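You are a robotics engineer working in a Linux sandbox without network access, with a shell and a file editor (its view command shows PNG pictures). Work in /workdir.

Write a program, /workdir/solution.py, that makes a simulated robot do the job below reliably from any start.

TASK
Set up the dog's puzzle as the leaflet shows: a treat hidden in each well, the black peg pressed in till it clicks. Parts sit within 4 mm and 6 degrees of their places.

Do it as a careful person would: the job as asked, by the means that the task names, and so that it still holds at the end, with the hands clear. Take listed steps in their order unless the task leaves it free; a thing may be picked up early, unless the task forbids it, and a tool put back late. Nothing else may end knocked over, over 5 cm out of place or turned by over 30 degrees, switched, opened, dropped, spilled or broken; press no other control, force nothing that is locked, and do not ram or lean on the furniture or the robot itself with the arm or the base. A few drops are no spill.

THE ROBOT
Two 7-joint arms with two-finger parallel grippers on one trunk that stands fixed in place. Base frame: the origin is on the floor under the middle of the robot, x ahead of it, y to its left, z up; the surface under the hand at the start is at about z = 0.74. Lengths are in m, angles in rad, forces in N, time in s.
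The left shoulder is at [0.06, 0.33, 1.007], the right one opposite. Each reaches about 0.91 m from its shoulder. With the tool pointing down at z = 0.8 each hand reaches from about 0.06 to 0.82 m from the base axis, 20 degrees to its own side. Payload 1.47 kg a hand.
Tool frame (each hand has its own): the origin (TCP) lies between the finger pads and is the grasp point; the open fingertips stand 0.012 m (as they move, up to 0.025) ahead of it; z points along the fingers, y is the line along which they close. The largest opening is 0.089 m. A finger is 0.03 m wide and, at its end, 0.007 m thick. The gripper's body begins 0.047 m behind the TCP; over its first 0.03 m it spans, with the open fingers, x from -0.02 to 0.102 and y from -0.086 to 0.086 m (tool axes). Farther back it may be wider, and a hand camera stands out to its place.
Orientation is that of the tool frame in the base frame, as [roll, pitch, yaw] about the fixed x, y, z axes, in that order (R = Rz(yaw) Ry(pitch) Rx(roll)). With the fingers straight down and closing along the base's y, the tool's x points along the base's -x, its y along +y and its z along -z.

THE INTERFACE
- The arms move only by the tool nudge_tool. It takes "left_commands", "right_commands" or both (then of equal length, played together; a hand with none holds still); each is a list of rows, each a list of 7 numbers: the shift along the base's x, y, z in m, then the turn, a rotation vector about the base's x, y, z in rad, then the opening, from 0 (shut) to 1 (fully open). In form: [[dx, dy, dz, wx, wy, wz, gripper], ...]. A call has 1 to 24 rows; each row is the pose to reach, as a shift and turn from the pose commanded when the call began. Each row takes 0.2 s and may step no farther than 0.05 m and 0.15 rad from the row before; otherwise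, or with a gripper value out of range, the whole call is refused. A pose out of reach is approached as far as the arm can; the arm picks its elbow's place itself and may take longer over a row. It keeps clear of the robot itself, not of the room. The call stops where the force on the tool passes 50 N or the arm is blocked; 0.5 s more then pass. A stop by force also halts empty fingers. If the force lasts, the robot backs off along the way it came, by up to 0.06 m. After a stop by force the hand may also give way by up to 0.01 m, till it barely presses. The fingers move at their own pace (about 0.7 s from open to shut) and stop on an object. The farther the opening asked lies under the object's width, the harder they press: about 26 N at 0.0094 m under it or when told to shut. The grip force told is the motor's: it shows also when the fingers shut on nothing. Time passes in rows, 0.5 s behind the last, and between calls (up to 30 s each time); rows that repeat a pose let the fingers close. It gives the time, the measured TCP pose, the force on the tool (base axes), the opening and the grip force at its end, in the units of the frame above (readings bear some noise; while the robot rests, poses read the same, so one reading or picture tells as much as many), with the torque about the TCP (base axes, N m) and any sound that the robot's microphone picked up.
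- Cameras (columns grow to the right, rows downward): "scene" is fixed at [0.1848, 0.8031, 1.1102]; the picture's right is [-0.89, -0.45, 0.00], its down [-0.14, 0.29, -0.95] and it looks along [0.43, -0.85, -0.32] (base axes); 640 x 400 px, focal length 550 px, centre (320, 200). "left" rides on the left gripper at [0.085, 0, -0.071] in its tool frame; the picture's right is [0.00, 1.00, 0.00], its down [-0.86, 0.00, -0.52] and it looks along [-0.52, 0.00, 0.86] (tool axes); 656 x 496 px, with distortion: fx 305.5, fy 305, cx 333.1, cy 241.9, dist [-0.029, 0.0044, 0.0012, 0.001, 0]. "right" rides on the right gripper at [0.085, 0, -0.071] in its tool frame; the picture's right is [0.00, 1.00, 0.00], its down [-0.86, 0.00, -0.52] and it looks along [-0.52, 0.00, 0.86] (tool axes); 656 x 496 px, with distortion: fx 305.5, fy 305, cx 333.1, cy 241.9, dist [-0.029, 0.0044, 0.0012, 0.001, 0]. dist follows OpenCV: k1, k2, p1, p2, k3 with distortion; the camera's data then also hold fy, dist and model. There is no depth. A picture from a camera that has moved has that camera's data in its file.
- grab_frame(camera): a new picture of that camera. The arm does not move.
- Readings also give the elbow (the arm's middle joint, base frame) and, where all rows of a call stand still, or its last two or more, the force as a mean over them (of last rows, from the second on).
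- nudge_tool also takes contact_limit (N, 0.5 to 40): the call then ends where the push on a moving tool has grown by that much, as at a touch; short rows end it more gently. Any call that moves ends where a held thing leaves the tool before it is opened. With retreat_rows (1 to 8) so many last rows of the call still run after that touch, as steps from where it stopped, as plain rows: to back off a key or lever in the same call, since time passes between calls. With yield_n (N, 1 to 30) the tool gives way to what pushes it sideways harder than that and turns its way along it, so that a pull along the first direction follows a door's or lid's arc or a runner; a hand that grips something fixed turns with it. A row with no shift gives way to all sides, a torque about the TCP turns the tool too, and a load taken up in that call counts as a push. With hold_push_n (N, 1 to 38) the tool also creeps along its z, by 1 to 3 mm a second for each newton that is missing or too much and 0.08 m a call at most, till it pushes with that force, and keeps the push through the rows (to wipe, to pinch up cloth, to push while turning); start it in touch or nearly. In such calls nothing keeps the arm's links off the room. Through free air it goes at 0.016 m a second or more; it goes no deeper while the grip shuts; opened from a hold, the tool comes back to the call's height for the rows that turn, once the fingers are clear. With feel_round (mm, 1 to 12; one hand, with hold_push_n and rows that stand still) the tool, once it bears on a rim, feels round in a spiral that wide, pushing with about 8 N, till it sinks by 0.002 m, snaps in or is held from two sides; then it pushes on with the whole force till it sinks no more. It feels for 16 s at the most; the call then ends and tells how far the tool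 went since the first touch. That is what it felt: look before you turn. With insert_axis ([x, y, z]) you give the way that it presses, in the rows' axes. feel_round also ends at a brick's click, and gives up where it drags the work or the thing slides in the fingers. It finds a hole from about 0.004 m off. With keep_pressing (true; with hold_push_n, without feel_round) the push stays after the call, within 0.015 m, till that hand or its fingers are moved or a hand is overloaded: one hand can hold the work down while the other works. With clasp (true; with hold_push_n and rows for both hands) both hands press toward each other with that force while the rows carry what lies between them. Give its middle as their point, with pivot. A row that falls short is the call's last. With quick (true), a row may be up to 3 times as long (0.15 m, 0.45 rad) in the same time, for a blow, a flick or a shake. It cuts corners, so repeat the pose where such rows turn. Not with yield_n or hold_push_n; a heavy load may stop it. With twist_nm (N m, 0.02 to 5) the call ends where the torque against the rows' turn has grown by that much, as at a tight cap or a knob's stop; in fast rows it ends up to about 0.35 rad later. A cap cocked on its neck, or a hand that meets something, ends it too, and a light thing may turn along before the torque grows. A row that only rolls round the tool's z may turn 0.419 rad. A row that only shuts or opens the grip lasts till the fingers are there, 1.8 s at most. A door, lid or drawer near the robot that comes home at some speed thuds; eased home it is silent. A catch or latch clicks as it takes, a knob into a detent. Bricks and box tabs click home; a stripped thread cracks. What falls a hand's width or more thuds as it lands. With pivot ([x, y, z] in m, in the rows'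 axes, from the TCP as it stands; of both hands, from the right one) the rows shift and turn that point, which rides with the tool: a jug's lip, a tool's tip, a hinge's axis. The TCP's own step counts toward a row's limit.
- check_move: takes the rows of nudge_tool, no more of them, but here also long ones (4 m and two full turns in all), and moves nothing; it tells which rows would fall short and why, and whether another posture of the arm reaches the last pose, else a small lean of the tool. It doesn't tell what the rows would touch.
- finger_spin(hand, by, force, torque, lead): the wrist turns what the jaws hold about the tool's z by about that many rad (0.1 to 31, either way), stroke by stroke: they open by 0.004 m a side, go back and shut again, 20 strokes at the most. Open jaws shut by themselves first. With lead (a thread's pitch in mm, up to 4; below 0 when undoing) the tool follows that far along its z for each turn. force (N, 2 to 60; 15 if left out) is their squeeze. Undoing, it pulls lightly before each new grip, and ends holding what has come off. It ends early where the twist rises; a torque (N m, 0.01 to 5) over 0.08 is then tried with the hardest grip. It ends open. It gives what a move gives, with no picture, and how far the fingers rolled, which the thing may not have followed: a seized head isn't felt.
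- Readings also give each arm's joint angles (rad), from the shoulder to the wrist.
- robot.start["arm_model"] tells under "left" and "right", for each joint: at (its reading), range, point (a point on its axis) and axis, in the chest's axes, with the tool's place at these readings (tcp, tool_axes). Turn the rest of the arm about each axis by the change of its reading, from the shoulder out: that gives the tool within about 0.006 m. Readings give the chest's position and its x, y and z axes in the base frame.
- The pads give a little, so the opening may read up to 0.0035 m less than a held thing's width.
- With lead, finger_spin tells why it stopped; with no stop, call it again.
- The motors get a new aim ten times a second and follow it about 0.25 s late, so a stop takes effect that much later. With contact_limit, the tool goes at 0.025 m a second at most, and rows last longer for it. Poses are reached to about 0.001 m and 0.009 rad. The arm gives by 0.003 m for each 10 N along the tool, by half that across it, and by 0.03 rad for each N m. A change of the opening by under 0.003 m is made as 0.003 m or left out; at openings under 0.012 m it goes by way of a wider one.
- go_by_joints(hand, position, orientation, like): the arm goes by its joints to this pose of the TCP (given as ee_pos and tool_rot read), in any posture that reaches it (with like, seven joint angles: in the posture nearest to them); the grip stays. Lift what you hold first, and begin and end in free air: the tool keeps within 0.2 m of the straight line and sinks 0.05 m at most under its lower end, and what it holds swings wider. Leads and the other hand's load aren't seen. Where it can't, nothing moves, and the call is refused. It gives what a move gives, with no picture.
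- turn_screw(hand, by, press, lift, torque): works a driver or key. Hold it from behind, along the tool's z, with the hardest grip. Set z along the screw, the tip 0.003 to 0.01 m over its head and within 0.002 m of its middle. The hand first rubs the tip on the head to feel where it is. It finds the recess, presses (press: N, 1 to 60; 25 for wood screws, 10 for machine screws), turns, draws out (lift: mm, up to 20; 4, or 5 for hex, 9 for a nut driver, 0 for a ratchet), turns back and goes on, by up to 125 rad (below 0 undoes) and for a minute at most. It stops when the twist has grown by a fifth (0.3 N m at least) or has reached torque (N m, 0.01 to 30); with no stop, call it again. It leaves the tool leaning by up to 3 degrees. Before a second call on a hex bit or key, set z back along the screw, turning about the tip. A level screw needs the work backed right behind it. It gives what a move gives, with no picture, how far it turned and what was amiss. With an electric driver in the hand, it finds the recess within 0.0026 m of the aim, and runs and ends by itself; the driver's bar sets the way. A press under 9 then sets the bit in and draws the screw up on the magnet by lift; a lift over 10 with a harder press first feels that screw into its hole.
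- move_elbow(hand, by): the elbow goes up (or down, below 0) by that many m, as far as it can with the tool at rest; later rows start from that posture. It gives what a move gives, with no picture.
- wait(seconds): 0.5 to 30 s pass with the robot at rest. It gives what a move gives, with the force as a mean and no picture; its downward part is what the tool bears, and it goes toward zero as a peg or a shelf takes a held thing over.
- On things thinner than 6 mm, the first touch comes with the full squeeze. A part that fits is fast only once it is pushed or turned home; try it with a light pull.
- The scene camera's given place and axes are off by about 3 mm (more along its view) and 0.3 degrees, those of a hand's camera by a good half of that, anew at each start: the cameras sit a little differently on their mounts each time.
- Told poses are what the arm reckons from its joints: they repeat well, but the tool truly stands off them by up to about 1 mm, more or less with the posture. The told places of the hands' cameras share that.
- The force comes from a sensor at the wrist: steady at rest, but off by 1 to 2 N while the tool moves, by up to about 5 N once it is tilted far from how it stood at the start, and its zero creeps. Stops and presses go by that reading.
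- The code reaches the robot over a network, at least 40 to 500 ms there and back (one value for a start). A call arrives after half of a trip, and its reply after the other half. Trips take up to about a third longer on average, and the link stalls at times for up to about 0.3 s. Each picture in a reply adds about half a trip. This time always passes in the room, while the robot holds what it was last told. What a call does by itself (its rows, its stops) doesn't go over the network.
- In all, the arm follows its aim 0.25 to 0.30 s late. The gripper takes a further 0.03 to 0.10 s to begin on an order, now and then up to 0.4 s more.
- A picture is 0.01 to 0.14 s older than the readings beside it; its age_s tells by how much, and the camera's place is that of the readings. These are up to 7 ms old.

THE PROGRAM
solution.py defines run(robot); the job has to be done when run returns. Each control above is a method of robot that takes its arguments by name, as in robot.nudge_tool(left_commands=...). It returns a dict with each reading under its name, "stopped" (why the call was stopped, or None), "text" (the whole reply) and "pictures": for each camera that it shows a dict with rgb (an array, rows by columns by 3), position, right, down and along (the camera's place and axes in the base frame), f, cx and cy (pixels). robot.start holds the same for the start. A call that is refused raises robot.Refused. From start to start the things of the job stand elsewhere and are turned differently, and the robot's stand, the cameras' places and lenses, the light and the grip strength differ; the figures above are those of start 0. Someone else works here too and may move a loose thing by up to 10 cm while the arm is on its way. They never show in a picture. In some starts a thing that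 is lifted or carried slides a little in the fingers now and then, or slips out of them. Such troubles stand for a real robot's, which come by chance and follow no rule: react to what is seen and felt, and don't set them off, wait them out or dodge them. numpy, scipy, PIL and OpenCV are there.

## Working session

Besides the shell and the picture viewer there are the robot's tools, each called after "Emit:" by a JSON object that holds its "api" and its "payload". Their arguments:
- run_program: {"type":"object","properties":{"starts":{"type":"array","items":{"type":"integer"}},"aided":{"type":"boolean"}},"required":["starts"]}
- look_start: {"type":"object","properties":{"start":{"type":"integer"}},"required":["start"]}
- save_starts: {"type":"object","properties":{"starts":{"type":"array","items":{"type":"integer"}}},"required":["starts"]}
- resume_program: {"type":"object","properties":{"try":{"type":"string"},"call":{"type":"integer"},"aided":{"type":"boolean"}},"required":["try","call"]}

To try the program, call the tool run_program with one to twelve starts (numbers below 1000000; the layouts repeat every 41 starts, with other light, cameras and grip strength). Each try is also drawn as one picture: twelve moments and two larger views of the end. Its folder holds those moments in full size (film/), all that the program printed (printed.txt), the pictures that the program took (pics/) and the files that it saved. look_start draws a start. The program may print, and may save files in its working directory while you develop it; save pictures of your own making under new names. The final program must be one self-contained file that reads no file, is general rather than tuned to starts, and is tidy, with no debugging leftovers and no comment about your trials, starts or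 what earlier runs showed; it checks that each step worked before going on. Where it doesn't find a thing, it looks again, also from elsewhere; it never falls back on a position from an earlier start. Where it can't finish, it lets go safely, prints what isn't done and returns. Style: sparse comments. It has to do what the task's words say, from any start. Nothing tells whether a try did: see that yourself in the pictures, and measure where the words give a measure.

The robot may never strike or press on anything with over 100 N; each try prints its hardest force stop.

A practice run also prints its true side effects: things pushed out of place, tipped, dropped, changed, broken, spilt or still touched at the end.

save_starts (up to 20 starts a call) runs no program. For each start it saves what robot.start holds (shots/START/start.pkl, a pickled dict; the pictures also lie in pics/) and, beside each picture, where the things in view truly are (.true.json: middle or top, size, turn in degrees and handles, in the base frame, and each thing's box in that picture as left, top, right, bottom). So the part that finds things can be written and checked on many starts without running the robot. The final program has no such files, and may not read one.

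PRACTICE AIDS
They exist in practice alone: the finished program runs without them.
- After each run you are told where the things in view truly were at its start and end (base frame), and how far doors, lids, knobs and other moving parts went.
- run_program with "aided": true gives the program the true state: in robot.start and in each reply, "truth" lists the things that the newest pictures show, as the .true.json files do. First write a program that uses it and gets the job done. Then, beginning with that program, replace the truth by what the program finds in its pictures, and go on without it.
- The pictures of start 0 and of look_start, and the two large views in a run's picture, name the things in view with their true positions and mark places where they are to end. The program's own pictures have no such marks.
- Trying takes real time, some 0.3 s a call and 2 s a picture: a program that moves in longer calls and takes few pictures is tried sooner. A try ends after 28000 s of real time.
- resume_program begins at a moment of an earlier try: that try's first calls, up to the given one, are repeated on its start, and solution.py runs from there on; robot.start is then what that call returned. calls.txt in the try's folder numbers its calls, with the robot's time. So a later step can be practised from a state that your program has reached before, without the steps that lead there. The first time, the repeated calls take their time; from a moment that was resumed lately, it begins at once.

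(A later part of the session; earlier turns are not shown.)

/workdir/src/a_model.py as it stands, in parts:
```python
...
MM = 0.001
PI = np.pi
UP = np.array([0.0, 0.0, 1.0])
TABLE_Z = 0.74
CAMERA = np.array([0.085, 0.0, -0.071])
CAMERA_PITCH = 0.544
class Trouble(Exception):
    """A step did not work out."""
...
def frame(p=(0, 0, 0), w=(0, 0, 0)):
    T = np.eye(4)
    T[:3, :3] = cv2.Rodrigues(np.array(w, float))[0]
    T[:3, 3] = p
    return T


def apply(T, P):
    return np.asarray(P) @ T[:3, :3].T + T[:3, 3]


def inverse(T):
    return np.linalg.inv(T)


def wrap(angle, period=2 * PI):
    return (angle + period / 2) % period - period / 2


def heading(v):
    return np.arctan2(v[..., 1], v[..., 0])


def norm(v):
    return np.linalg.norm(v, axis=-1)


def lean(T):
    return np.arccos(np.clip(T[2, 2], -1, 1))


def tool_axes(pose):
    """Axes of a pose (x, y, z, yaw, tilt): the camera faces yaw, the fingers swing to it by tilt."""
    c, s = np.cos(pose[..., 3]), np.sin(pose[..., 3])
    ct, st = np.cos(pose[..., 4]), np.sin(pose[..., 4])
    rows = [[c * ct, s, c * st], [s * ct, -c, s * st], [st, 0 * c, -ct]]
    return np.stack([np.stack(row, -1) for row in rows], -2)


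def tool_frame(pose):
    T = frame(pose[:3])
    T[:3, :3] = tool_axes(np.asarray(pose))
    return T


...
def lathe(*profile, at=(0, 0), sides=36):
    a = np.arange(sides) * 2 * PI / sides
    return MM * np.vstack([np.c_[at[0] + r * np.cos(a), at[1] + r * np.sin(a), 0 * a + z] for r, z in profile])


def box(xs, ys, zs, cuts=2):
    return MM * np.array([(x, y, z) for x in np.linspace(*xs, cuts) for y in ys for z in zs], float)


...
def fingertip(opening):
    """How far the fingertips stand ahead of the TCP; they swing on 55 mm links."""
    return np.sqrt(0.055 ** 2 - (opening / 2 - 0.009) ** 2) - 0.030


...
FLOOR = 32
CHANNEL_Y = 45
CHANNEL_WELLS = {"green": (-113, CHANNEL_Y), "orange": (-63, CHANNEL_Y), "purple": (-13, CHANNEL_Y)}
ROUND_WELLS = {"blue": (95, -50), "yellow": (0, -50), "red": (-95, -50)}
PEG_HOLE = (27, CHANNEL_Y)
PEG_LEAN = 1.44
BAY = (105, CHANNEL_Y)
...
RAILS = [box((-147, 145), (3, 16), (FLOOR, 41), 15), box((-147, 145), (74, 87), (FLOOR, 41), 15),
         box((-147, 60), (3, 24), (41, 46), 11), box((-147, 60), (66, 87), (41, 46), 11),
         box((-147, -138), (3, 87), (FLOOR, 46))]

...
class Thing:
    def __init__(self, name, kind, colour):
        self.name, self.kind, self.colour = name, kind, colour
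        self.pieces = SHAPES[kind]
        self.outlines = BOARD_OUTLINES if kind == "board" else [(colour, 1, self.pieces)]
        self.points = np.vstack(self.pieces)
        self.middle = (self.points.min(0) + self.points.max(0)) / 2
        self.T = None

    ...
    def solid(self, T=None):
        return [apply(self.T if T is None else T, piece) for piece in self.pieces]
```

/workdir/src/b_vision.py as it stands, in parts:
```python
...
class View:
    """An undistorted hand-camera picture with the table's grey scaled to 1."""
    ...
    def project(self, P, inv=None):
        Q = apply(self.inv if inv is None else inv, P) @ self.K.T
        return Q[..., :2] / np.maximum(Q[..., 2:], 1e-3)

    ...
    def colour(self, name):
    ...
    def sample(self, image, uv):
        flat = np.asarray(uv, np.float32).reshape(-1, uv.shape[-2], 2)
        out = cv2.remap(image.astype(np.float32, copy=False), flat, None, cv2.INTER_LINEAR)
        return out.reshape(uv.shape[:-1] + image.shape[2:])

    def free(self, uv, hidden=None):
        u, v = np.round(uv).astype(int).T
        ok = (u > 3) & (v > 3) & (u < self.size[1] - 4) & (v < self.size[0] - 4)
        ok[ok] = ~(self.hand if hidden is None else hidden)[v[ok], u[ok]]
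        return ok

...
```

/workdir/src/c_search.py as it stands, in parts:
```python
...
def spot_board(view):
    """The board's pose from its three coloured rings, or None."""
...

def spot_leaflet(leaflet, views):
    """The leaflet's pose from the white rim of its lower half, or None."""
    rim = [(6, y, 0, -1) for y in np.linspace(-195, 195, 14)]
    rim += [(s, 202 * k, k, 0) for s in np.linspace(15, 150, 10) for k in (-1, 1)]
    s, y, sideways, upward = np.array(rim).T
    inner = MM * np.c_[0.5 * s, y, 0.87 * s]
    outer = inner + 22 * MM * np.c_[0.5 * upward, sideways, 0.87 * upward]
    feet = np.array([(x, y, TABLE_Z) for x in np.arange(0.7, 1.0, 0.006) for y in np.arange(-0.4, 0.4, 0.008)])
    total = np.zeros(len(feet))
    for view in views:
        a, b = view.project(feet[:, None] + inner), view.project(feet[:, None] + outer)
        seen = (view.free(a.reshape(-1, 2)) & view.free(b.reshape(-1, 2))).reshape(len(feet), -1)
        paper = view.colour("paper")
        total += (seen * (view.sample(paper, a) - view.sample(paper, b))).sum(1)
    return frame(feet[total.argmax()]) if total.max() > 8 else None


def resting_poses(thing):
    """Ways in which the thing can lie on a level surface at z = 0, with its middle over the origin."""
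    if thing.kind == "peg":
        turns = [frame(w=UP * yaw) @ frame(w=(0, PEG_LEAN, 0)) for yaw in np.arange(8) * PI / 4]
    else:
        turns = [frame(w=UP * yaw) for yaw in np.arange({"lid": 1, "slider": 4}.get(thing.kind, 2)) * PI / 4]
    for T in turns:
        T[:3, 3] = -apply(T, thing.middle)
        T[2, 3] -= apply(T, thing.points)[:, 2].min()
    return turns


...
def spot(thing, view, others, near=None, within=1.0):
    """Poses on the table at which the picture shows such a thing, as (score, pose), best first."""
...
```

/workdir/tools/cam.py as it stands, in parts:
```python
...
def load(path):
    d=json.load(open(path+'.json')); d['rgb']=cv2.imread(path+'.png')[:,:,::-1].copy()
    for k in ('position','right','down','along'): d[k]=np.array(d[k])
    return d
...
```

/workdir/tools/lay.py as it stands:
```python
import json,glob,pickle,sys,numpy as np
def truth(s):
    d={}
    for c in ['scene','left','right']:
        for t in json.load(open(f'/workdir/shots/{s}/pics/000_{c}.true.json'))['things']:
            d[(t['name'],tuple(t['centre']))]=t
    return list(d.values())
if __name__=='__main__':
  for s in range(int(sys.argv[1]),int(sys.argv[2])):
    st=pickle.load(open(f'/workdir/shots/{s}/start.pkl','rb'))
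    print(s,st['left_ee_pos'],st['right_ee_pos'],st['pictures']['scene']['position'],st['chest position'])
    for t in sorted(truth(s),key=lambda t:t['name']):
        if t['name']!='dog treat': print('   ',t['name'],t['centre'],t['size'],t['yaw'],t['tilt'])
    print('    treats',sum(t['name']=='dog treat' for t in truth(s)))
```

```bash
cd /workdir; python3 - <<'E'
s=open('src/a_model.py').read()
s=s.replace('(-113, CHANNEL_Y)','(-110, CHANNEL_Y)').replace('(-63, CHANNEL_Y)','(-59, CHANNEL_Y)').replace('(-13, CHANNEL_Y)','(-8, CHANNEL_Y)').replace('PEG_HOLE = (27,','PEG_HOLE = (27.4,').replace('(-147, -138)','(-147, -136.5)')
open('src/a_model.py','w').write(s)
s=open('src/c_search.py').read()
a=s.index("    feet = np.array("); b=s.index("def resting_poses")
s=s[:a]+'''    feet = np.array([(x, y, TABLE_Z) for x in np.arange(0.7, 1.0, 0.007) for y in np.arange(-0.4, 0.4, 0.01)])
    best, found = 8, None
    for yaw in np.radians(np.arange(-21, 22, 3.0)):
        total = np.zeros(len(feet))
        for view in views:
            a, b = (view.project(feet[:, None] + apply(frame(w=UP * yaw), P)) for P in (inner, outer))
            seen = (view.free(a.reshape(-1, 2)) & view.free(b.reshape(-1, 2))).reshape(len(feet), -1)
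            paper = view.colour("paper")
            total += (seen * (view.sample(paper, a) - view.sample(paper, b))).sum(1)
        if total.max() > best:
            best, found = total.max(), frame(feet[total.argmax()], UP * yaw)
    return found


'''+s[b:]
s=s.replace('def spot_leaflet(leaflet, views)','def spot_leaflet(views)')
open('src/c_search.py','w').write(s)
E
cat > src/d_arm.py <<'E'

# ---------------------------------------------------------------- room to move

def grid(xs, ys, zs, counts):
    axes = [np.linspace(*span, n) for span, n in zip((xs, ys, zs), counts)]
    return MM * np.stack(np.meshgrid(*axes), -1).reshape(-1, 3)


HAND_POINTS = np.vstack([grid((-24, 24), (-50, 50), (-45, -45), (3, 5, 1)),
                         grid((-55, -55), (-25, 25), (-116, -72), (1, 3, 3)),
                         grid((72, 108), (-20, 20), (-95, -57), (3, 3, 2)),
                         lathe((40, -135), (45, -190), (50, -240), sides=10)])


def finger_points(opening):
    """Points on the fingers' ends, and on their linkage."""
    w, t = opening / 2 / MM, fingertip(opening) / MM
    tips = np.vstack([grid((-15, 15), (w, w + 7), (t, t), (7, 3, 1)),
                      grid((-15, 15), (w, w + 7), (t - 30, t - 5), (2, 2, 6)),
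                      grid((-9, 9), (w + 13, w + 13), (t - 35, t - 15), (3, 1, 3))])
    links = np.vstack([grid((-15, 15), (w + 18, w + 18), (t - 43, t - 43), (2, 1, 1)),
                       grid((-7, 7), (w + 42, w + 42), (t - 58, t - 58), (2, 1, 1))])
    return [np.vstack([P, P * (1, -1, 1)]) for P in (tips, links)]


class Heights:
    """Height maps of everything on the table: true to size, and with a safety margin."""
    CELL, ORIGIN, SIZE = 0.0015, np.array([-0.3, -0.95]), (1000, 1270)

    def __init__(self, things):
        self.fine = np.full(self.SIZE, TABLE_Z, np.float32)
        pieces = []
        for thing in things:
            if thing.kind == "leaflet":
                pieces += [apply(thing.T, box((0.5 * s - 8, 190), (-216, 216), (0, 0.87 * s + 9)))
                           for s in range(0, 301, 10)]
            else:
                pieces += thing.solid()
        pieces += [box((1070, 1300), (-1000, 1000), (0, 3000)), box((-300, 1300), (-1000, -720), (0, 3000))]
        for piece in sorted(pieces, key=lambda P: P[:, 2].max()):
            corners = np.round((piece[:, 1::-1] - self.ORIGIN[::-1]) / self.CELL * 8).astype(np.int32)
            cv2.fillConvexPoly(self.fine, cv2.convexHull(corners), float(piece[:, 2].max()), cv2.LINE_8, 3)
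        self.wide = cv2.dilate(self.fine, cv2.getStructuringElement(cv2.MORPH_ELLIPSE, (15, 15)))

    def gap(self, P, wide=False):
        i = np.clip(np.round((P[..., :2] - self.ORIGIN) / self.CELL).astype(int), 0, np.array(self.SIZE) - 1)
        return (P[..., 2] - (self.wide if wide else self.fine)[i[..., 0], i[..., 1]]).min(-1)


def line(a, b, count):
    """Poses from just after a up to b, for whole batches: (n, count, 5)."""
    a, b = np.broadcast_arrays(np.atleast_2d(a), np.atleast_2d(b))
    return a[:, None] + (b - a)[:, None] * (np.arange(1, count + 1) / count)[:, None]


def raised(pose, by):
    return pose + np.multiply.outer(by, (0, 0, 1, 0, 0))


# ---------------------------------------------------------------- one arm

class Arm:
    def __init__(self, robot, side):
        self.robot, self.side = robot, side
        model, chest = robot.start["arm_model"][side], np.array(robot.start["chest position"])
        self.zero, self.range = np.array(model["at"]), np.array(model["range"])
        self.points, self.tcp = np.array(model["point"]) + chest, np.array(model["tcp"]) + chest
        self.axes = np.array(model["axis"]) / norm(np.array(model["axis"]))[:, None]
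        self.tool_axes = np.array(model["tool_axes"]).T
        self.skew = np.cross(np.eye(3), self.axes[:, None])
        self.shoulder = self.points[0]
        self.mount, self.grey, self.other = np.zeros(6), None, None
        self.widest = robot.start[side + "_opening"]
        self.width = self.widest
        self.read(robot.start)
        self.aim = self.tool

    def read(self, reply):
        self.reply = reply
        self.tool = frame(reply[self.side + "_ee_pos"])
        self.tool[:3, :3] = Rotation.from_euler("xyz", reply[self.side + "_tool_rot"]).as_matrix()
        self.q = np.array(reply[self.side + "_joint angles"])
        self.opening, self.force = reply[self.side + "_opening"], np.array(reply[self.side + "_force"])
        usual = heading(self.tool[:3, 3] - self.shoulder) + self.q[6] * np.sign(self.axes[6, 2])
        yaw = usual + wrap(heading(self.tool[:3, 1]) + PI / 2 - usual)
        self.pose = np.r_[self.tool[:3, 3], yaw, np.arctan2(self.tool[2, 0], -self.tool[2, 2])]

    def unwound(self, poses):
        """The same poses, with the yaw at which the wrist is least wound up."""
        poses = np.array(poses, float)
        outward = heading(poses[..., :3] - self.shoulder)
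        poses[..., 3] = outward + wrap(poses[..., 3] - outward)
        return poses

    def kinematics(self, q):
        R, t = np.tile(np.eye(3), (len(q), 1, 1)), np.zeros((len(q), 3))
        points, axes = [], []
        for angle, point, axis, K in zip((q - self.zero).T, self.points, self.axes, self.skew):
            points.append(R @ point + t)
            axes.append(R @ axis)
            R = R @ (np.eye(3) + np.sin(angle)[:, None, None] * K + (1 - np.cos(angle))[:, None, None] * (K @ K))
            t = points[-1] - R @ point
        return R @ self.tcp + t, R @ self.tool_axes, np.stack(points, 1), np.stack(axes, 1)

    def solve(self, q, poses, rounds=2, level=0.0):
        """Least joint motion to the poses, as the robot does it; level draws the elbow upright."""
        goal = tool_axes(poses)
        for _ in range(rounds):
            p, R, points, axes = self.kinematics(q)
            miss = np.c_[poses[:, :3] - p, np.cross(R, goal, axis=1).sum(2) / 2]
            J = np.concatenate([np.cross(axes, p[:, None] - points), axes], 2)
            pull = np.zeros_like(q)
            pull[:, 2] = -level * q[:, 2]
            wanted = (miss - (pull[:, None] @ J)[:, 0])[..., None]
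            step = J @ np.linalg.solve(J.transpose(0, 2, 1) @ J + 1e-5 * np.eye(6), wanted)
            q = q + np.clip(pull + step[..., 0], -0.5, 0.5)
        return q

    def skeleton(self, q):
        p, _, points, _ = self.kinematics(q)
        elbow, wrist, flange = points[:, 3], points[:, 4], points[:, 6]
        return np.stack([elbow, (2 * elbow + wrist) / 3, (elbow + 2 * wrist) / 3, wrist,
                         (wrist + flange) / 2, flange, (flange + p) / 2, p], 1)

    def rehearse(self, q, paths, heights, opening):
        """Cost of each path of a batch (infinite where it can't be done), and the joints at its end."""
        q = np.array(np.broadcast_to(q, (len(paths), 7)))
        cost, strain = np.zeros(len(paths)), np.zeros(len(paths))
        tips, links = finger_points(opening)
        bulk = np.vstack([links, HAND_POINTS])
        neighbour = self.other.skeleton(self.other.q[None])[0]

        def margins(q):
            return np.c_[q[:, 5] - 0.2, q[:, 3] - 0.56, 2.98 - q[:, 3],
                         np.minimum(q - self.range[:, 0], self.range[:, 1] - q)[:, [0, 1, 2, 4, 6]] - 0.1]

        least = np.minimum(margins(q) - 0.03, 0)
        for k in range(paths.shape[1]):
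            live = np.flatnonzero(np.isfinite(cost))
            if not len(live):
                break
            poses, before = paths[live, k], q[live]
            q[live] = now = self.solve(before, poses)
            bones, axes = self.skeleton(now), tool_axes(poses).transpose(0, 2, 1)
            fine, coarse = poses[:, None, :3] + tips @ axes, poses[:, None, :3] + bulk @ axes
            room = margins(now)
            ok = ((room > least[live]).all(1) & (norm(bones[:, -1] - poses[:, :3]) < 0.003)
                  & (heights.gap(fine) > 0.0008) & (heights.gap(coarse, True) > 0.008)
                  & (heights.gap(bones[:, :4], True) > 0.08)
                  & (norm(bones[:, :, None] - neighbour).min((1, 2)) > 0.2))
            tight = np.maximum(1 - room / (0.3, 0.3, 0.2, 0.3, 0.3, 0.3, 0.3, 0.6), 0).sum(1)
            tight += 0.5 * (heights.gap(fine, True) < 0) + 0.5 * (heights.gap(coarse, True) < 0.02)
            strain[live] = np.maximum(strain[live], tight)
            cost[live] += np.where(ok, 0.1 * abs(now - before) @ (1, 1, 2, 1, 2, 1, 1), np.inf)
        return cost + strain, q

    def nudge(self, tools, **options):
        turn = self.aim[:3, :3].T
        rows = [[*(T[:3, 3] - self.aim[:3, 3]), *Rotation.from_matrix(T[:3, :3] @ turn).as_rotvec(),
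                 self.width / self.widest] for T in tools]
        reply = self.robot.nudge_tool(**{self.side + "_commands": np.array(rows).tolist()}, **options)
        self.read(reply)
        self.other.read(reply)
        slack = inverse(tools[-1]) @ self.tool
        turned = Rotation.from_matrix(slack[:3, :3]).as_rotvec()
        arrived = not reply["stopped"] and norm(slack[:3, 3]) < 0.004 and norm(turned) < 0.03
        self.aim = tools[-1] @ frame(0.3 * slack[:3, 3], 0.3 * turned) if arrived else self.tool
        return arrived

    def follow(self, path, step=0.03, **options):
        """Moves through the poses; tells whether the tool got to the last."""
        path = np.vstack([self.pose, path])
        legs = np.diff(path, axis=0)
        along = np.r_[0, np.cumsum(np.maximum(norm(legs[:, :3]) / step, norm(legs[:, 3:]) / 0.125) + 1e-9)]
        marks = np.linspace(0, along[-1], int(np.ceil(along[-1])) + 1)[1:]
        tools = [tool_frame(pose) for pose in np.stack([np.interp(marks, along, column) for column in path.T], 1)]
        tools.append(tools[-1])
        chunks = np.array_split(np.array(tools), -(-len(tools) // 24))
        return all(self.nudge(chunk, **options) for chunk in chunks)

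    def grip(self, width):
        self.width = min(width, self.widest)
        return self.nudge([self.aim] * 3)

    def look(self):
        picture = self.robot.grab_frame(camera=self.side)["pictures"][self.side]
        view = View(picture, self.tool, self.opening, self.mount, self.grey)
        self.grey = view.grey
        return view

    def straighten(self):
        """Brings the elbow back upright if it has drifted to a side."""
        if abs(self.q[2]) < 0.45:
            return
        like = self.solve(self.q[None], self.pose[None], 30, 0.3)[0]
        if abs(like[2]) < 0.3 and like[5] > 0.3 and abs(like[6]) < 2.9:
            try:
                self.read(self.robot.go_by_joints(
                    hand=self.side, position=self.reply[self.side + "_ee_pos"],
                    orientation=self.reply[self.side + "_tool_rot"], like=like.tolist()))
                self.aim = self.tool
            except self.robot.Refused:
                pass

E
cat > src/e_job.py <<'E'

# ---------------------------------------------------------------- grasps and places

CARRY = 0.08
# Per kind: grip point's height on the thing, its width there, the opening to come with,
# and how far under the grip point the fingers may reach, all in mm.
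GRIPS = {"treat": (12, 17, 28, 6.5), "slider": (28, 20, 42, 10.5), "lid": (33, 21, 44, 14), "peg": (45, 23, 44, 10)}
TILTS = (0, 0.18, 0.35, 0.5, 0.62, 0.74, 0.84, 0.93)


def grip_point(thing, T=None):
    return apply(thing.T if T is None else T, UP * GRIPS[thing.kind][0] * MM)


def grasps(thing):
    """Tool poses that take the thing by its knob, head or upper half, with the pads level."""
    _, width, _, depth = np.array(GRIPS[thing.kind]) * MM
    if thing.kind == "treat":
        yaws, tilts = heading(thing.T[:3, 0]) + np.arange(4) * PI / 2, TILTS[:4]
    elif lean(thing.T) < 0.1:
        yaws, tilts = np.arange(24) * PI / 12, TILTS
    else:
        yaws, tilts = heading(thing.T[:3, 2]) + np.array([0, PI]), TILTS + (-0.18, -0.35, -0.5)
    poses = []
    for tilt in tilts:
        aside = min(0.008, 0.02 * abs(tilt))
        inward = min((depth - (0.015 - aside) * np.sin(abs(tilt))) / np.cos(tilt), 0.009 if tilt > 0.8 else 0.012)
        on_pad = np.array([-np.sign(tilt) * aside, 0, fingertip(width) - inward])
        for yaw in yaws:
            pose = np.array([0, 0, 0, yaw, tilt])
            pose[:3] = grip_point(thing) - tool_axes(pose) @ on_pad
            poses.append(pose)
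    return np.array(poses)


class Place:
    """Where a thing's origin is set down, in the board's frame or else the base's."""

    def __init__(self, at, board=None, period=None, slide_to=None, lean=0.0, yaws=None):
        self.at, self.board, self.period, self.slide_to = np.array(at), board, period, slide_to
        self.lean, self.yaws = lean, yaws

    def point(self, at=None):
        at = self.at if at is None else at
        return apply(self.board.T, at) if self.board else at

    def tools(self, held, yaws=None):
        """Tool poses that put a thing there; held is its pose in the tool's frame."""
        tilt = wrap(np.arctan2(held[0, 2], -held[2, 2]) - self.lean)
        if self.period:
            own = heading(tool_axes(np.array([0, 0, 0, 0, tilt])) @ held[:3, 0])
            options = heading(self.board.T[:3, 0]) - own + np.arange(0, 6.2, self.period)
            yaws = options if yaws is None else yaws + wrap(options[0] - yaws, self.period)
        elif yaws is None:
            yaws = np.arange(18) * PI / 9 if self.yaws is None else self.yaws
        poses = np.c_[np.zeros((len(yaws), 3)), yaws, np.full(len(yaws), tilt)]
        poses[:, :3] = self.point() - tool_axes(poses) @ held[:3, 3]
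        return poses

    def slide(self):
        return np.r_[self.point(self.slide_to) - self.point(), 0, 0]


def on_board(at, z):
    return MM * np.array([*at, z], float)


def cruise(start, ends, height):
    """Paths that rise to the height, cross over and come down to the ends."""
    start, ends = np.broadcast_arrays(np.atleast_2d(start), np.atleast_2d(ends))
    a, b = (raised(pose, np.maximum(height - pose[:, 2], 0)) for pose in (start, ends))
    return np.concatenate([line(start, a, 2), line(a, b, 18), line(b, ends, 3)], 1)


def ease_tilt(paths, share):
    """The same crossings with less tilt in their middle, which spares the wrist."""
    paths = paths.copy()
    paths[:, 2:20, 4] *= 1 - share * np.sin(np.arange(1, 19) * PI / 18) ** 2
    return paths


# ---------------------------------------------------------------- the job

class Job:
    def __init__(self, robot):
        self.robot = robot
        self.left, self.right = self.arms = Arm(robot, "left"), Arm(robot, "right")
        self.left.other, self.right.other = self.right, self.left
        self.board = Thing("board", "board", "timber")
        self.leaflet = Thing("leaflet", "leaflet", "paper")
        self.block = Thing("peg block", "block", "brown")
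        self.peg = Thing("peg", "peg", "black")
        self.sliders = {c: Thing(c + " slider", "slider", c) for c in CHANNEL_WELLS}
        self.lids = {c: Thing(c + " lid", "lid", c) for c in ROUND_WELLS}
        self.treats = []
        self.seated = {}

    # ------------------------------------------------------------ what is where

    def things(self, *but):
        every = [self.board, self.leaflet, self.block, self.peg, *self.sliders.values(), *self.lids.values()]
        return [thing for thing in every + self.treats if thing.T is not None and thing not in but]

    def heights(self, *but):
        return Heights(self.things(*but))

    def solids(self, *but):
        return [piece for thing in self.things(*but) for piece in thing.solid()]

    def in_front(self, thing, view, T=None):
        """Pieces of other things that may hide part of this one."""
        T = thing.T if T is None else T
        eye, middle = view.T[:3, 3], apply(T, thing.middle)
        pieces = [piece for other in self.things(thing, self.board, self.leaflet) for piece in other.solid()
                  if norm(piece.mean(0) - eye) < norm(middle - eye)]
        if thing.kind != "board" and self.over_board(middle):
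            return pieces + [apply(self.board.T, rail) for rail in RAILS if middle[2] < TABLE_Z + 0.052]
        return pieces

    def over_board(self, p, margin=0.0):
        return (abs(apply(inverse(self.board.T), p)[:2]) < np.array([0.15, 0.095]) + margin).all()

    def set_board(self, T):
        self.board.T = T
        for thing, pose in self.seated.items():
            thing.T = T @ pose

    def track_board(self, view, held=()):
        """Updates the board from a picture; tells whether it was seen where expected."""
        others = self.solids(self.board, self.leaflet) + list(held)
        T, share, count = fit(self.board, self.board.T, [view], (0.004, 0.004, 0.0007, 0.002, 0.002, 0.02),
                              (10, 6, 3, 3), others)
        if share > 0.6 and count > 80:
            self.set_board(T)
        return share > 0.6 and count > 80

    def find_board(self, arm):
        spots = [] if self.board.T is None else [self.board.centre]
        for spot_at in spots + [(0.55, -0.05, TABLE_Z), (0.45, 0.1, TABLE_Z), (0.6, -0.2, TABLE_Z)]:
            view = self.view_of(arm, spot_at, 0.33)
            T = spot_board(view)
            if T is not None:
                T, share, _ = fit(self.board, T, [view], others=self.solids(self.board, *self.seated))
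                if share > 0.5:
                    return self.set_board(T)
        raise Trouble("the board was not found")

    def note(self, view, wanted, near=None, within=1.0):
        """Records the wanted things that the picture shows on the table."""
        fixed = self.solids(*[t for t in self.things() if t.kind not in ("board", "leaflet")])
        for thing in wanted:
            seen = spot(thing, view, fixed, near, within)
            if seen and seen[0][0] > thing.score:
                thing.score, thing.T = seen[0]

    def note_treats(self, view):
        others = self.solids(*self.treats)
        for score, T in spot(Thing("treat", "treat", "brown"), view, others):
            same = [t for t in self.treats if t.T is not None and norm(t.T[:3, 3] - T[:3, 3]) < 0.016]
            if not same and score > 0.5:
                same = [Thing("treat", "treat", "brown")]
                self.treats += same
            if same and score > same[0].score:
                same[0].score, same[0].T = score, T

    def survey(self):
        for arm in self.arms:
            self.park(arm)
        views = [self.view_of(self.right, (x, -0.27, TABLE_Z), 0.36) for x in (0.45, 0.78)]
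        for view in views:
            self.board.T = spot_board(view) if self.board.T is None else self.board.T
        self.park(self.right)
        views += [self.view_of(self.left, (x, 0.2, TABLE_Z), 0.36) for x in (0.78, 0.45)]
        self.leaflet.T = spot_leaflet(views)
        if self.leaflet.T is not None:
            self.leaflet.T = fit(self.leaflet, self.leaflet.T, views, (0.02, 0.02, 0, 0, 0, 0.05))[0]
        if self.board.T is None:
            self.find_board(self.left)
        for view in views:
            self.note(view, [*self.sliders.values(), *self.lids.values(), self.block, self.peg])
            self.note_treats(view)
        for arm in (self.right, self.left):
            self.calibrate(arm)

    def calibrate(self, arm):
        for _ in range(3):
            outward = heading(self.board.centre - arm.shoulder)
            views = [self.view_of(arm, self.board.centre, 0.24, outward + turn) for turn in (-1.5, 0, 1.5)]
            mount, match = calibrate(self.board, views)
            if match > 0.6:
                arm.mount = mount
                if self.track_board(views[1]):
                    return
            self.find_board(arm)
        raise Trouble("the board could not be measured")

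    # ------------------------------------------------------------ moving about

    def route(self, arm, ends, height, heights, opening, q=None, start=None, then=None):
        """Rehearses crossings to the ends and the paths that follow them; returns costs, paths and joints."""
        direct = cruise(arm.pose if start is None else start, ends, height)
        q = np.broadcast_to(arm.q if q is None else q, (len(direct), 7))
        paths = np.concatenate([direct, ease_tilt(direct, 0.85)])
        whole = paths if then is None else np.concatenate([paths, np.concatenate([then, then])], 1)
        cost, q = arm.rehearse(np.concatenate([q, q]), whole, heights, opening)
        best = cost.reshape(2, -1).argmin(0) * len(direct) + np.arange(len(direct))
        return cost[best], paths[best], q[best]

    def go(self, arm, ends, extra=0.0):
        """Takes the empty hand to the cheapest of the ends."""
        cost, paths, _ = self.route(arm, arm.unwound(ends), TABLE_Z + 0.12, self.heights(), arm.width)
        if not np.isfinite(cost).any():
            raise Trouble("the %s hand found no way" % arm.side)
        if not arm.follow(paths[(cost + extra).argmin()]):
            raise Trouble("the %s hand was held up" % arm.side)
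        arm.straighten()

    def park(self, arm):
        spot_at = np.array([0.36, 0.46 * np.sign(arm.shoulder[1]), 1.0])
        if norm(arm.pose[:3] - spot_at) > 0.01:
            arm.width = arm.widest
            self.go(arm, [(*spot_at, yaw, 0) for yaw in np.linspace(-1.5, 1.5, 7)])

    def view_of(self, arm, point, distance, yaw=None):
        """A picture from as straight above the point as is handy."""
        self.park(arm.other)
        outward = heading(np.array(point) - arm.shoulder)
        yaws = outward + np.linspace(-2, 2, 9) if yaw is None else yaw + np.array([0, -0.3, 0.3])
        ends = np.array([(0, 0, 0, yaw, tilt) for yaw in yaws for tilt in (-0.25, 0, 0.2, 0.4, 0.6, 0.8)])
        angle = CAMERA_PITCH - 0.13
        ends[:, :3] = point - tool_axes(ends) @ (CAMERA + distance * np.array([-np.sin(angle), 0, np.cos(angle)]))
        self.go(arm, ends, 2 * abs(ends[:, 4] - angle) + (0.2 * abs(ends[:, 3] - outward) if yaw is None else 0))
        return arm.look()

    # ------------------------------------------------------------ planning

    def carrying_height(self, thing, held, poses):
        """TCP heights at which the held thing passes over everything."""
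        under = (tool_axes(poses) @ apply(held, thing.points).T)[:, 2].min(1)
        return TABLE_Z + CARRY - under

    def deliveries(self, arm, thing, places, starts, joints, helds, heights):
        """The cheapest way from one of the starts to one of the places: cost, start's index, place, path."""
        rows = [(i, place, arm.unwound(place.tools(held))) for i, held in enumerate(helds) for place in places]
        rows = [row for row in rows if abs(row[2][0, 4]) < 1.0]
        if not rows:
            return np.inf, None, None, None
        index = np.concatenate([np.full(len(ends), i) for i, _, ends in rows])
        owners = [place for _, place, ends in rows for _ in ends]
        ends = np.vstack([ends for _, _, ends in rows])
        height = np.concatenate([np.maximum(self.carrying_height(thing, helds[i], ends),
                                            self.carrying_height(thing, helds[i], starts[i:i + 1]))
                                 for i, _, ends in rows])
        then = None if places[0].slide_to is None else line(ends, ends + places[0].slide(), 5)
        cost, paths, _ = self.route(arm, ends, height, heights, (GRIPS[thing.kind][1] + 6) * MM,
                                    joints[index], starts[index], then)
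        cost = cost + 1.5 * abs(ends[:, 4]) + np.array([place.cost for place in owners])
        return cost, index, owners, paths

    def plan(self, arm, thing, places, q=None, start=None):
        """The best grasp for bringing the thing to one of the places: cost, path to it, grasp, place."""
        heights, poses = self.heights(thing), arm.unwound(grasps(thing))
        overs = raised(poses, max(TABLE_Z + CARRY - apply(thing.T, thing.points)[:, 2].min(), 0.04))
        down = line(overs, poses, 4)
        cost, paths, joints = self.route(arm, overs, TABLE_Z + 0.11, heights, GRIPS[thing.kind][2] * MM,
                                         q, start, np.concatenate([down, overs[:, None]], 1))
        cost += 1.5 * abs(poses[:, 4])
        order = [i for i in np.argsort(cost) if np.isfinite(cost[i])]
        best = (np.inf, None, None, None)
        for first in range(0, len(order), 12):
            some = np.array(order[first:first + 12])
            if cost[some[0]] + 0.8 > best[0]:
                break
            helds = [inverse(tool_frame(poses[i])) @ thing.T for i in some]
            more, index, owners, _ = self.deliveries(arm, thing, places, overs[some], joints[some], helds, heights)
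            if index is not None and (more + cost[some][index]).min() < best[0]:
                k = (more + cost[some][index]).argmin()
                i = some[index[k]]
                best = (more[k] + cost[i], paths[i], poses[i], owners[k])
        return best

E
sed -i 's/^        self.T = None$/        self.T, self.score = None, 0.0/' src/a_model.py
sed -i 's/lean=0.0, yaws=None):/lean=0.0, yaws=None, cost=0.0):/; s/self.lean, self.yaws = lean, yaws/self.lean, self.yaws, self.cost = lean, yaws, cost/' src/e_job.py
cat > tools/plantest.py <<'E'
from vis import *
from lay import truth
import pickle,time
class Fake:
    Refused=RuntimeError
    def __init__(s,st): s.start=st
def world(s):
    J=Job(Fake(pickle.load(open(f'/workdir/shots/{s}/start.pkl','rb'))))
    V=[view(f'/workdir/shots/{s}/pics/000_{c}') for c in ('right','left')]
    J.leaflet.T=spot_leaflet(V)
    by={t.name:t for t in [*J.sliders.values(),*J.lids.values(),J.block]}; by['puzzle board']=J.board
    for t in truth(s):
        T=frame([*t['centre'][:2],t['foot_top_z'][0]],UP*np.radians(t['yaw']))
        if t['name'] in by: by[t['name']].T=T
        if t['name']=='dog treat': J.treats.append(Thing('treat','treat','brown')); J.treats[-1].T=T
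        if t['name']=='locking peg':
            f=[x for v in V for x in spot(J.peg,v,J.board.solid(),np.array(t['centre']),.03)]
            J.peg.T=f[0][1] if f else frame([*t['centre'][:2],.74])@resting_poses(J.peg)[1]
    for a in J.arms: warp(a,np.array([.36,.46*np.sign(a.shoulder[1]),1,0,0]))
    return J
def warp(a,pose):
    q=a.q[None]
    for p in line(a.pose,pose,30)[0]: q=a.solve(q,p[None],3,.3)
    a.q=q[0]; a.pose=pose
def targets(J):
    B=J.board
    for t,w in zip(sorted(J.treats,key=lambda t:t.T[1,3]),[*CHANNEL_WELLS.values(),*ROUND_WELLS.values()]): yield J.left,t,Place(on_board(w,FLOOR-3),B,PI/2)
    for c,t in J.sliders.items(): yield J.right,t,Place(on_board(BAY,FLOOR),B,PI,on_board(CHANNEL_WELLS[c],FLOOR))
    yield J.right,J.peg,Place(on_board(PEG_HOLE,FLOOR-8),B)
    for c,t in J.lids.items(): yield J.left,t,Place(on_board(ROUND_WELLS[c],FLOOR-7),B)
if __name__=='__main__':
  for s in range(20):
    J=world(s); out=[]; t0=time.time()
    for arm,t,pl in targets(J):
        c,path,g,_=J.plan(arm,t,[pl])
        out.append(t.kind[0]+('%.1f/%.1f'%(c,g[4]) if g is not None else ' XX %.2f'%norm(t.T[:2,3]-arm.shoulder[:2])))
        t.T=None if t.kind=='treat' else J.board.T@frame(pl.at if pl.slide_to is None else pl.slide_to)
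    print(s,' '.join(out),'%.0fs'%(time.time()-t0),flush=True)
E
cd tools; python3 plantest.py
```

```text
0 t1.4/0.0 t1.2/0.0 t1.3/0.0 t0.6/0.0 t0.8/0.0 t1.5/0.2 s1.0/0.0 s0.8/0.0 s1.6/0.2 p4.4/-0.5 l0.7/0.0 l0.8/0.0 l2.8/0.5 3s
1 t1.4/0.0 t1.3/0.0 t1.3/0.0 t0.7/0.0 t0.8/0.0 t0.8/0.0 s0.8/0.0 s1.0/0.0 s2.3/0.3 p4.2/-0.5 l0.9/0.0 l0.7/0.0 l1.7/0.2 4s
2 t1.3/0.0 t1.8/0.2 t1.3/0.0 t1.0/0.0 t0.8/0.0 t0.9/0.0 s1.1/0.0 s2.2/0.3 s0.8/0.0 p4.3/0.8 l0.8/0.0 l0.8/0.0 l0.7/0.0 4s
3 t1.2/0.0 t1.4/0.0 t1.3/0.0 t0.9/0.0 t0.8/0.0 t0.9/0.0 s0.8/0.0 s1.9/0.2 s0.7/0.0 p XX 0.69 l0.8/0.0 l2.1/0.3 l0.8/0.0 3s
4 t1.2/0.0 t1.2/0.0 t1.6/0.0 t1.3/0.2 t0.8/0.0 t0.8/0.0 s1.0/0.0 s1.6/0.2 s0.8/0.0 p XX 0.75 l1.4/0.2 l0.7/0.0 l6.3/0.8 4s
5 t1.3/0.0 t1.4/0.0 t1.3/0.0 t1.0/0.0 t0.9/0.0 t1.0/0.0 s3.8/0.5 s0.7/0.0 s0.6/0.0 p4.0/0.7 l0.9/0.0 l0.8/0.0 l0.7/0.0 4s
6 t1.9/0.2 t1.4/0.0 t1.3/0.0 t0.7/0.0 t1.3/0.2 t2.8/0.5 s0.8/0.0 s0.8/0.0 s0.8/0.0 p XX 0.73 l0.7/0.0 l XX 0.76 l2.5/0.3 4s
7 t1.2/0.0 t1.3/0.0 t1.2/0.0 t0.9/0.0 t0.8/0.0 t0.9/0.0 s0.9/0.0 s1.7/0.2 s0.7/0.0 p4.9/-0.5 l0.7/0.0 l0.7/0.0 l2.8/0.5 4s
8 t1.3/0.0 t1.4/0.0 t1.3/0.0 t0.7/0.0 t0.7/0.0 t1.4/0.2 s1.1/0.0 s1.0/0.0 s0.9/0.0 p XX 0.75 l0.7/0.0 l0.7/0.0 l1.4/0.2 3s
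9 t1.6/0.0 t1.2/0.0 t1.4/0.0 t0.8/0.0 t0.9/0.0 t0.8/0.0 s0.8/0.0 s1.0/0.0 s1.6/0.2 p XX 0.69 l0.7/0.0 l0.7/0.0 l1.5/0.2 3s
10 t1.9/0.2 t1.4/0.0 t1.4/0.0 t0.7/0.0 t0.9/0.0 t2.2/0.3 s0.8/0.0 s2.3/0.3 s1.2/0.0 p4.2/0.7 l0.8/0.0 l1.9/0.3 l2.2/0.3 6s
11 t1.2/0.0 t1.2/0.0 t1.3/0.0 t0.8/0.0 t0.7/0.0 t0.6/0.0 s2.6/0.3 s0.8/0.0 s0.6/0.0 p XX 0.72 l1.0/0.0 l1.5/0.2 l1.4/0.2 4s
12 t1.4/0.0 t1.9/0.0 t1.3/0.0 t1.0/0.0 t0.9/0.0 t1.1/0.0 s0.8/0.0 s1.0/0.0 s0.9/0.0 p4.5/-0.5 l1.4/0.2 l0.7/0.0 l1.5/0.2 4s
13 t1.2/0.0 t1.3/0.0 t1.9/0.2 t1.4/0.2 t0.9/0.0 t0.7/0.0 s0.9/0.0 s1.6/0.2 s2.3/0.3 p XX 0.56 l1.5/0.2 l0.9/0.0 l0.6/0.0 5s
14 t1.8/0.2 t1.8/0.2 t2.2/0.2 t2.0/0.2 t0.9/0.0 t0.8/0.0 s0.6/0.0 s0.9/0.0 s2.2/0.3 p XX 0.77 l3.3/0.6 l0.9/0.0 l0.7/0.0 4s
15 t1.3/0.0 t1.2/0.0 t1.2/0.0 t1.3/0.2 t0.7/0.0 t0.8/0.0 s2.1/0.2 s2.3/0.2 s2.2/0.2 p4.1/-0.5 l1.7/0.3 l0.8/0.0 l0.7/0.0 5s
16 t1.3/0.0 t1.3/0.0 t1.3/0.0 t1.0/0.0 t0.8/0.0 t0.8/0.0 s1.4/0.0 s2.3/0.2 s0.7/0.0 p4.3/-0.5 l2.3/0.3 l2.0/0.3 l0.7/0.0 5s
17 t1.2/0.0 t1.3/0.0 t1.2/0.0 t0.8/0.0 t0.8/0.0 t0.7/0.0 s1.1/0.0 s2.3/0.3 s3.8/0.5 p XX 0.62 l0.9/0.0 l0.8/0.0 l0.6/0.0 3s
18 t1.5/0.0 t1.3/0.0 t1.4/0.0 t1.4/0.2 t0.8/0.0 t0.7/0.0 s1.7/0.2 s2.3/0.3 s1.4/0.2 p4.3/-0.5 l1.4/0.2 l0.8/0.0 l5.0/0.9 5s
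19 t1.3/0.0 t1.3/0.0 t1.2/0.0 t1.4/0.2 t0.7/0.0 t0.8/0.0 s1.9/0.2 s1.7/0.2 s1.8/0.2 p4.2/0.8 l1.4/0.2 l4.6/0.7 l0.6/0.0 5s
```

```bash
cd /workdir; ls; ls src tools runs; wc -l src/*; cat src/a_model.py
```

```text
pics
runs
shots
solution.py
src
start0
tools
view
runs:
002_start1
003_start0
004_start0
005_start0

src:
a_model.py
b_vision.py
c_search.py
d_arm.py
e_job.py

tools:
base.py
cam.py
dims.py
kin.py
lay.py
plantest.py
shapefit.py
vis.py
  147 src/a_model.py
  188 src/b_vision.py
  113 src/c_search.py
  204 src/d_arm.py
  281 src/e_job.py
  933 total
"""Sets up the dog puzzle in the leaflet's order: treats, sliders, peg, treats, lids."""
import cv2
import numpy as np
from scipy.spatial.transform import Rotation

MM = 0.001
PI = np.pi
UP = np.array([0.0, 0.0, 1.0])
TABLE_Z = 0.74
CAMERA = np.array([0.085, 0.0, -0.071])
CAMERA_PITCH = 0.544


class Trouble(Exception):
    """A step did not work out."""


# ---------------------------------------------------------------- geometry

def frame(p=(0, 0, 0), w=(0, 0, 0)):
    T = np.eye(4)
    T[:3, :3] = cv2.Rodrigues(np.array(w, float))[0]
    T[:3, 3] = p
    return T


def apply(T, P):
    return np.asarray(P) @ T[:3, :3].T + T[:3, 3]


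def inverse(T):
    return np.linalg.inv(T)


def wrap(angle, period=2 * PI):
    return (angle + period / 2) % period - period / 2


def heading(v):
    return np.arctan2(v[..., 1], v[..., 0])


def norm(v):
    return np.linalg.norm(v, axis=-1)


def lean(T):
    return np.arccos(np.clip(T[2, 2], -1, 1))


def tool_axes(pose):
    """Axes of a pose (x, y, z, yaw, tilt): the camera faces yaw, the fingers swing to it by tilt."""
    c, s = np.cos(pose[..., 3]), np.sin(pose[..., 3])
    ct, st = np.cos(pose[..., 4]), np.sin(pose[..., 4])
    rows = [[c * ct, s, c * st], [s * ct, -c, s * st], [st, 0 * c, -ct]]
    return np.stack([np.stack(row, -1) for row in rows], -2)


def tool_frame(pose):
    T = frame(pose[:3])
    T[:3, :3] = tool_axes(np.asarray(pose))
    return T


# ---------------------------------------------------------------- shapes, as convex pieces given in mm

def lathe(*profile, at=(0, 0), sides=36):
    a = np.arange(sides) * 2 * PI / sides
    return MM * np.vstack([np.c_[at[0] + r * np.cos(a), at[1] + r * np.sin(a), 0 * a + z] for r, z in profile])


def box(xs, ys, zs, cuts=2):
    return MM * np.array([(x, y, z) for x in np.linspace(*xs, cuts) for y in ys for z in zs], float)


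def plate(half_x, half_y, corner, zs):
    a = np.arange(4)[:, None] * PI / 2 + np.linspace(0, PI / 2, 4)
    middles = np.array([(1, 1), (-1, 1), (-1, -1), (1, -1)]) * (half_x - corner, half_y - corner)
    rim = (middles[:, None] + corner * np.stack([np.cos(a), np.sin(a)], -1)).reshape(-1, 2)
    return MM * np.vstack([np.c_[rim, np.full(len(rim), z)] for z in zs])


def fingertip(opening):
    """How far the fingertips stand ahead of the TCP; they swing on 55 mm links."""
    return np.sqrt(0.055 ** 2 - (opening / 2 - 0.009) ** 2) - 0.030


def finger_pieces(opening):
    w, t = opening / 2 / MM, fingertip(opening) / MM
    one = [box((-15, 15), (w, w + 7), (t - 34, t)),
           box((-10, 10), (w + 1, w + 14), (t - 55, t - 13)),
           np.vstack([box((-15, 15), (w + 4, w + 20), (t - 55, t - 39)), box((-15, 15), (10, 28), (-80, -76))]),
           np.vstack([box((-8, 8), (w + 15, w + 38), (t - 60, t - 52)), box((-8, 8), (27, 43), (-95, -85))])]
    return one + [piece * (1, -1, 1) for piece in one]


FLOOR = 32
CHANNEL_Y = 45
CHANNEL_WELLS = {"green": (-110, CHANNEL_Y), "orange": (-59, CHANNEL_Y), "purple": (-8, CHANNEL_Y)}
ROUND_WELLS = {"blue": (95, -50), "yellow": (0, -50), "red": (-95, -50)}
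PEG_HOLE = (27.4, CHANNEL_Y)
PEG_LEAN = 1.44
BAY = (105, CHANNEL_Y)
SLAB = np.vstack([plate(150, 95, 5, (0, FLOOR)), box((-140, 140), (-95, 95), (0, FLOOR), 15)])
RAILS = [box((-147, 145), (3, 16), (FLOOR, 41), 15), box((-147, 145), (74, 87), (FLOOR, 41), 15),
         box((-147, 60), (3, 24), (41, 46), 11), box((-147, 60), (66, 87), (41, 46), 11),
         box((-147, -136.5), (3, 87), (FLOOR, 46))]

SHAPES = {
    "board": [SLAB] + RAILS,
    "slider": [plate(25, 28, 4.5, (0, 7)), lathe((7.5, 7), (7.5, 20)),
               lathe((7.5, 20), (10, 24), (10, 32), (8.5, 34))],
    "lid": [lathe((16.5, 0), (16.5, 7)), lathe((26, 7), (26, 12)), lathe((8, 12), (8, 25)),
            lathe((8, 25), (10.5, 29), (10.5, 37), (9, 39))],
    "peg": [lathe((5, 0), (6.5, 1.7), (6.5, 37)), lathe((6.5, 36.5), (11.7, 39), (11.7, 50.7), (10.7, 52))],
    "treat": [plate(8.5, 8.5, 1.5, (0, 16))],
    "block": [plate(25, 25, 2, (0, 18))],
    "leaflet": [MM * np.array([(0.5 * s, y, 0.87 * s) for s in np.linspace(0, 300, 9) for y in (-210, 210)])],
}

# Outlines of the board: colour, whether it lies inside (1) or outside (-1), and pieces.
BOARD_OUTLINES = [("timber", 1, SHAPES["board"]), ("brown", 1, RAILS)] + [
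    (colour, side, [lathe((r, FLOOR), at=at, sides=60)])
    for colour, at in ROUND_WELLS.items() for side, r in ((1, 34), (-1, 28))]

# Hue and its half range in degrees, least and most saturation.
COLOURS = {"red": (2, 10, 0.45, 2), "orange": (23, 9, 0.66, 2), "yellow": (48, 8, 0.52, 2),
           "green": (126, 32, 0.25, 2), "blue": (221, 20, 0.3, 2), "purple": (267, 24, 0.27, 2),
           "brown": (17, 12, 0.27, 0.72), "timber": (28, 20, 0.19, 0.7)}


class Thing:
    def __init__(self, name, kind, colour):
        self.name, self.kind, self.colour = name, kind, colour
        self.pieces = SHAPES[kind]
        self.outlines = BOARD_OUTLINES if kind == "board" else [(colour, 1, self.pieces)]
        self.points = np.vstack(self.pieces)
        self.middle = (self.points.min(0) + self.points.max(0)) / 2
        self.T, self.score = None, 0.0

    @property
    def centre(self):
        return apply(self.T, self.middle)

    def solid(self, T=None):
        return [apply(self.T if T is None else T, piece) for piece in self.pieces]
```

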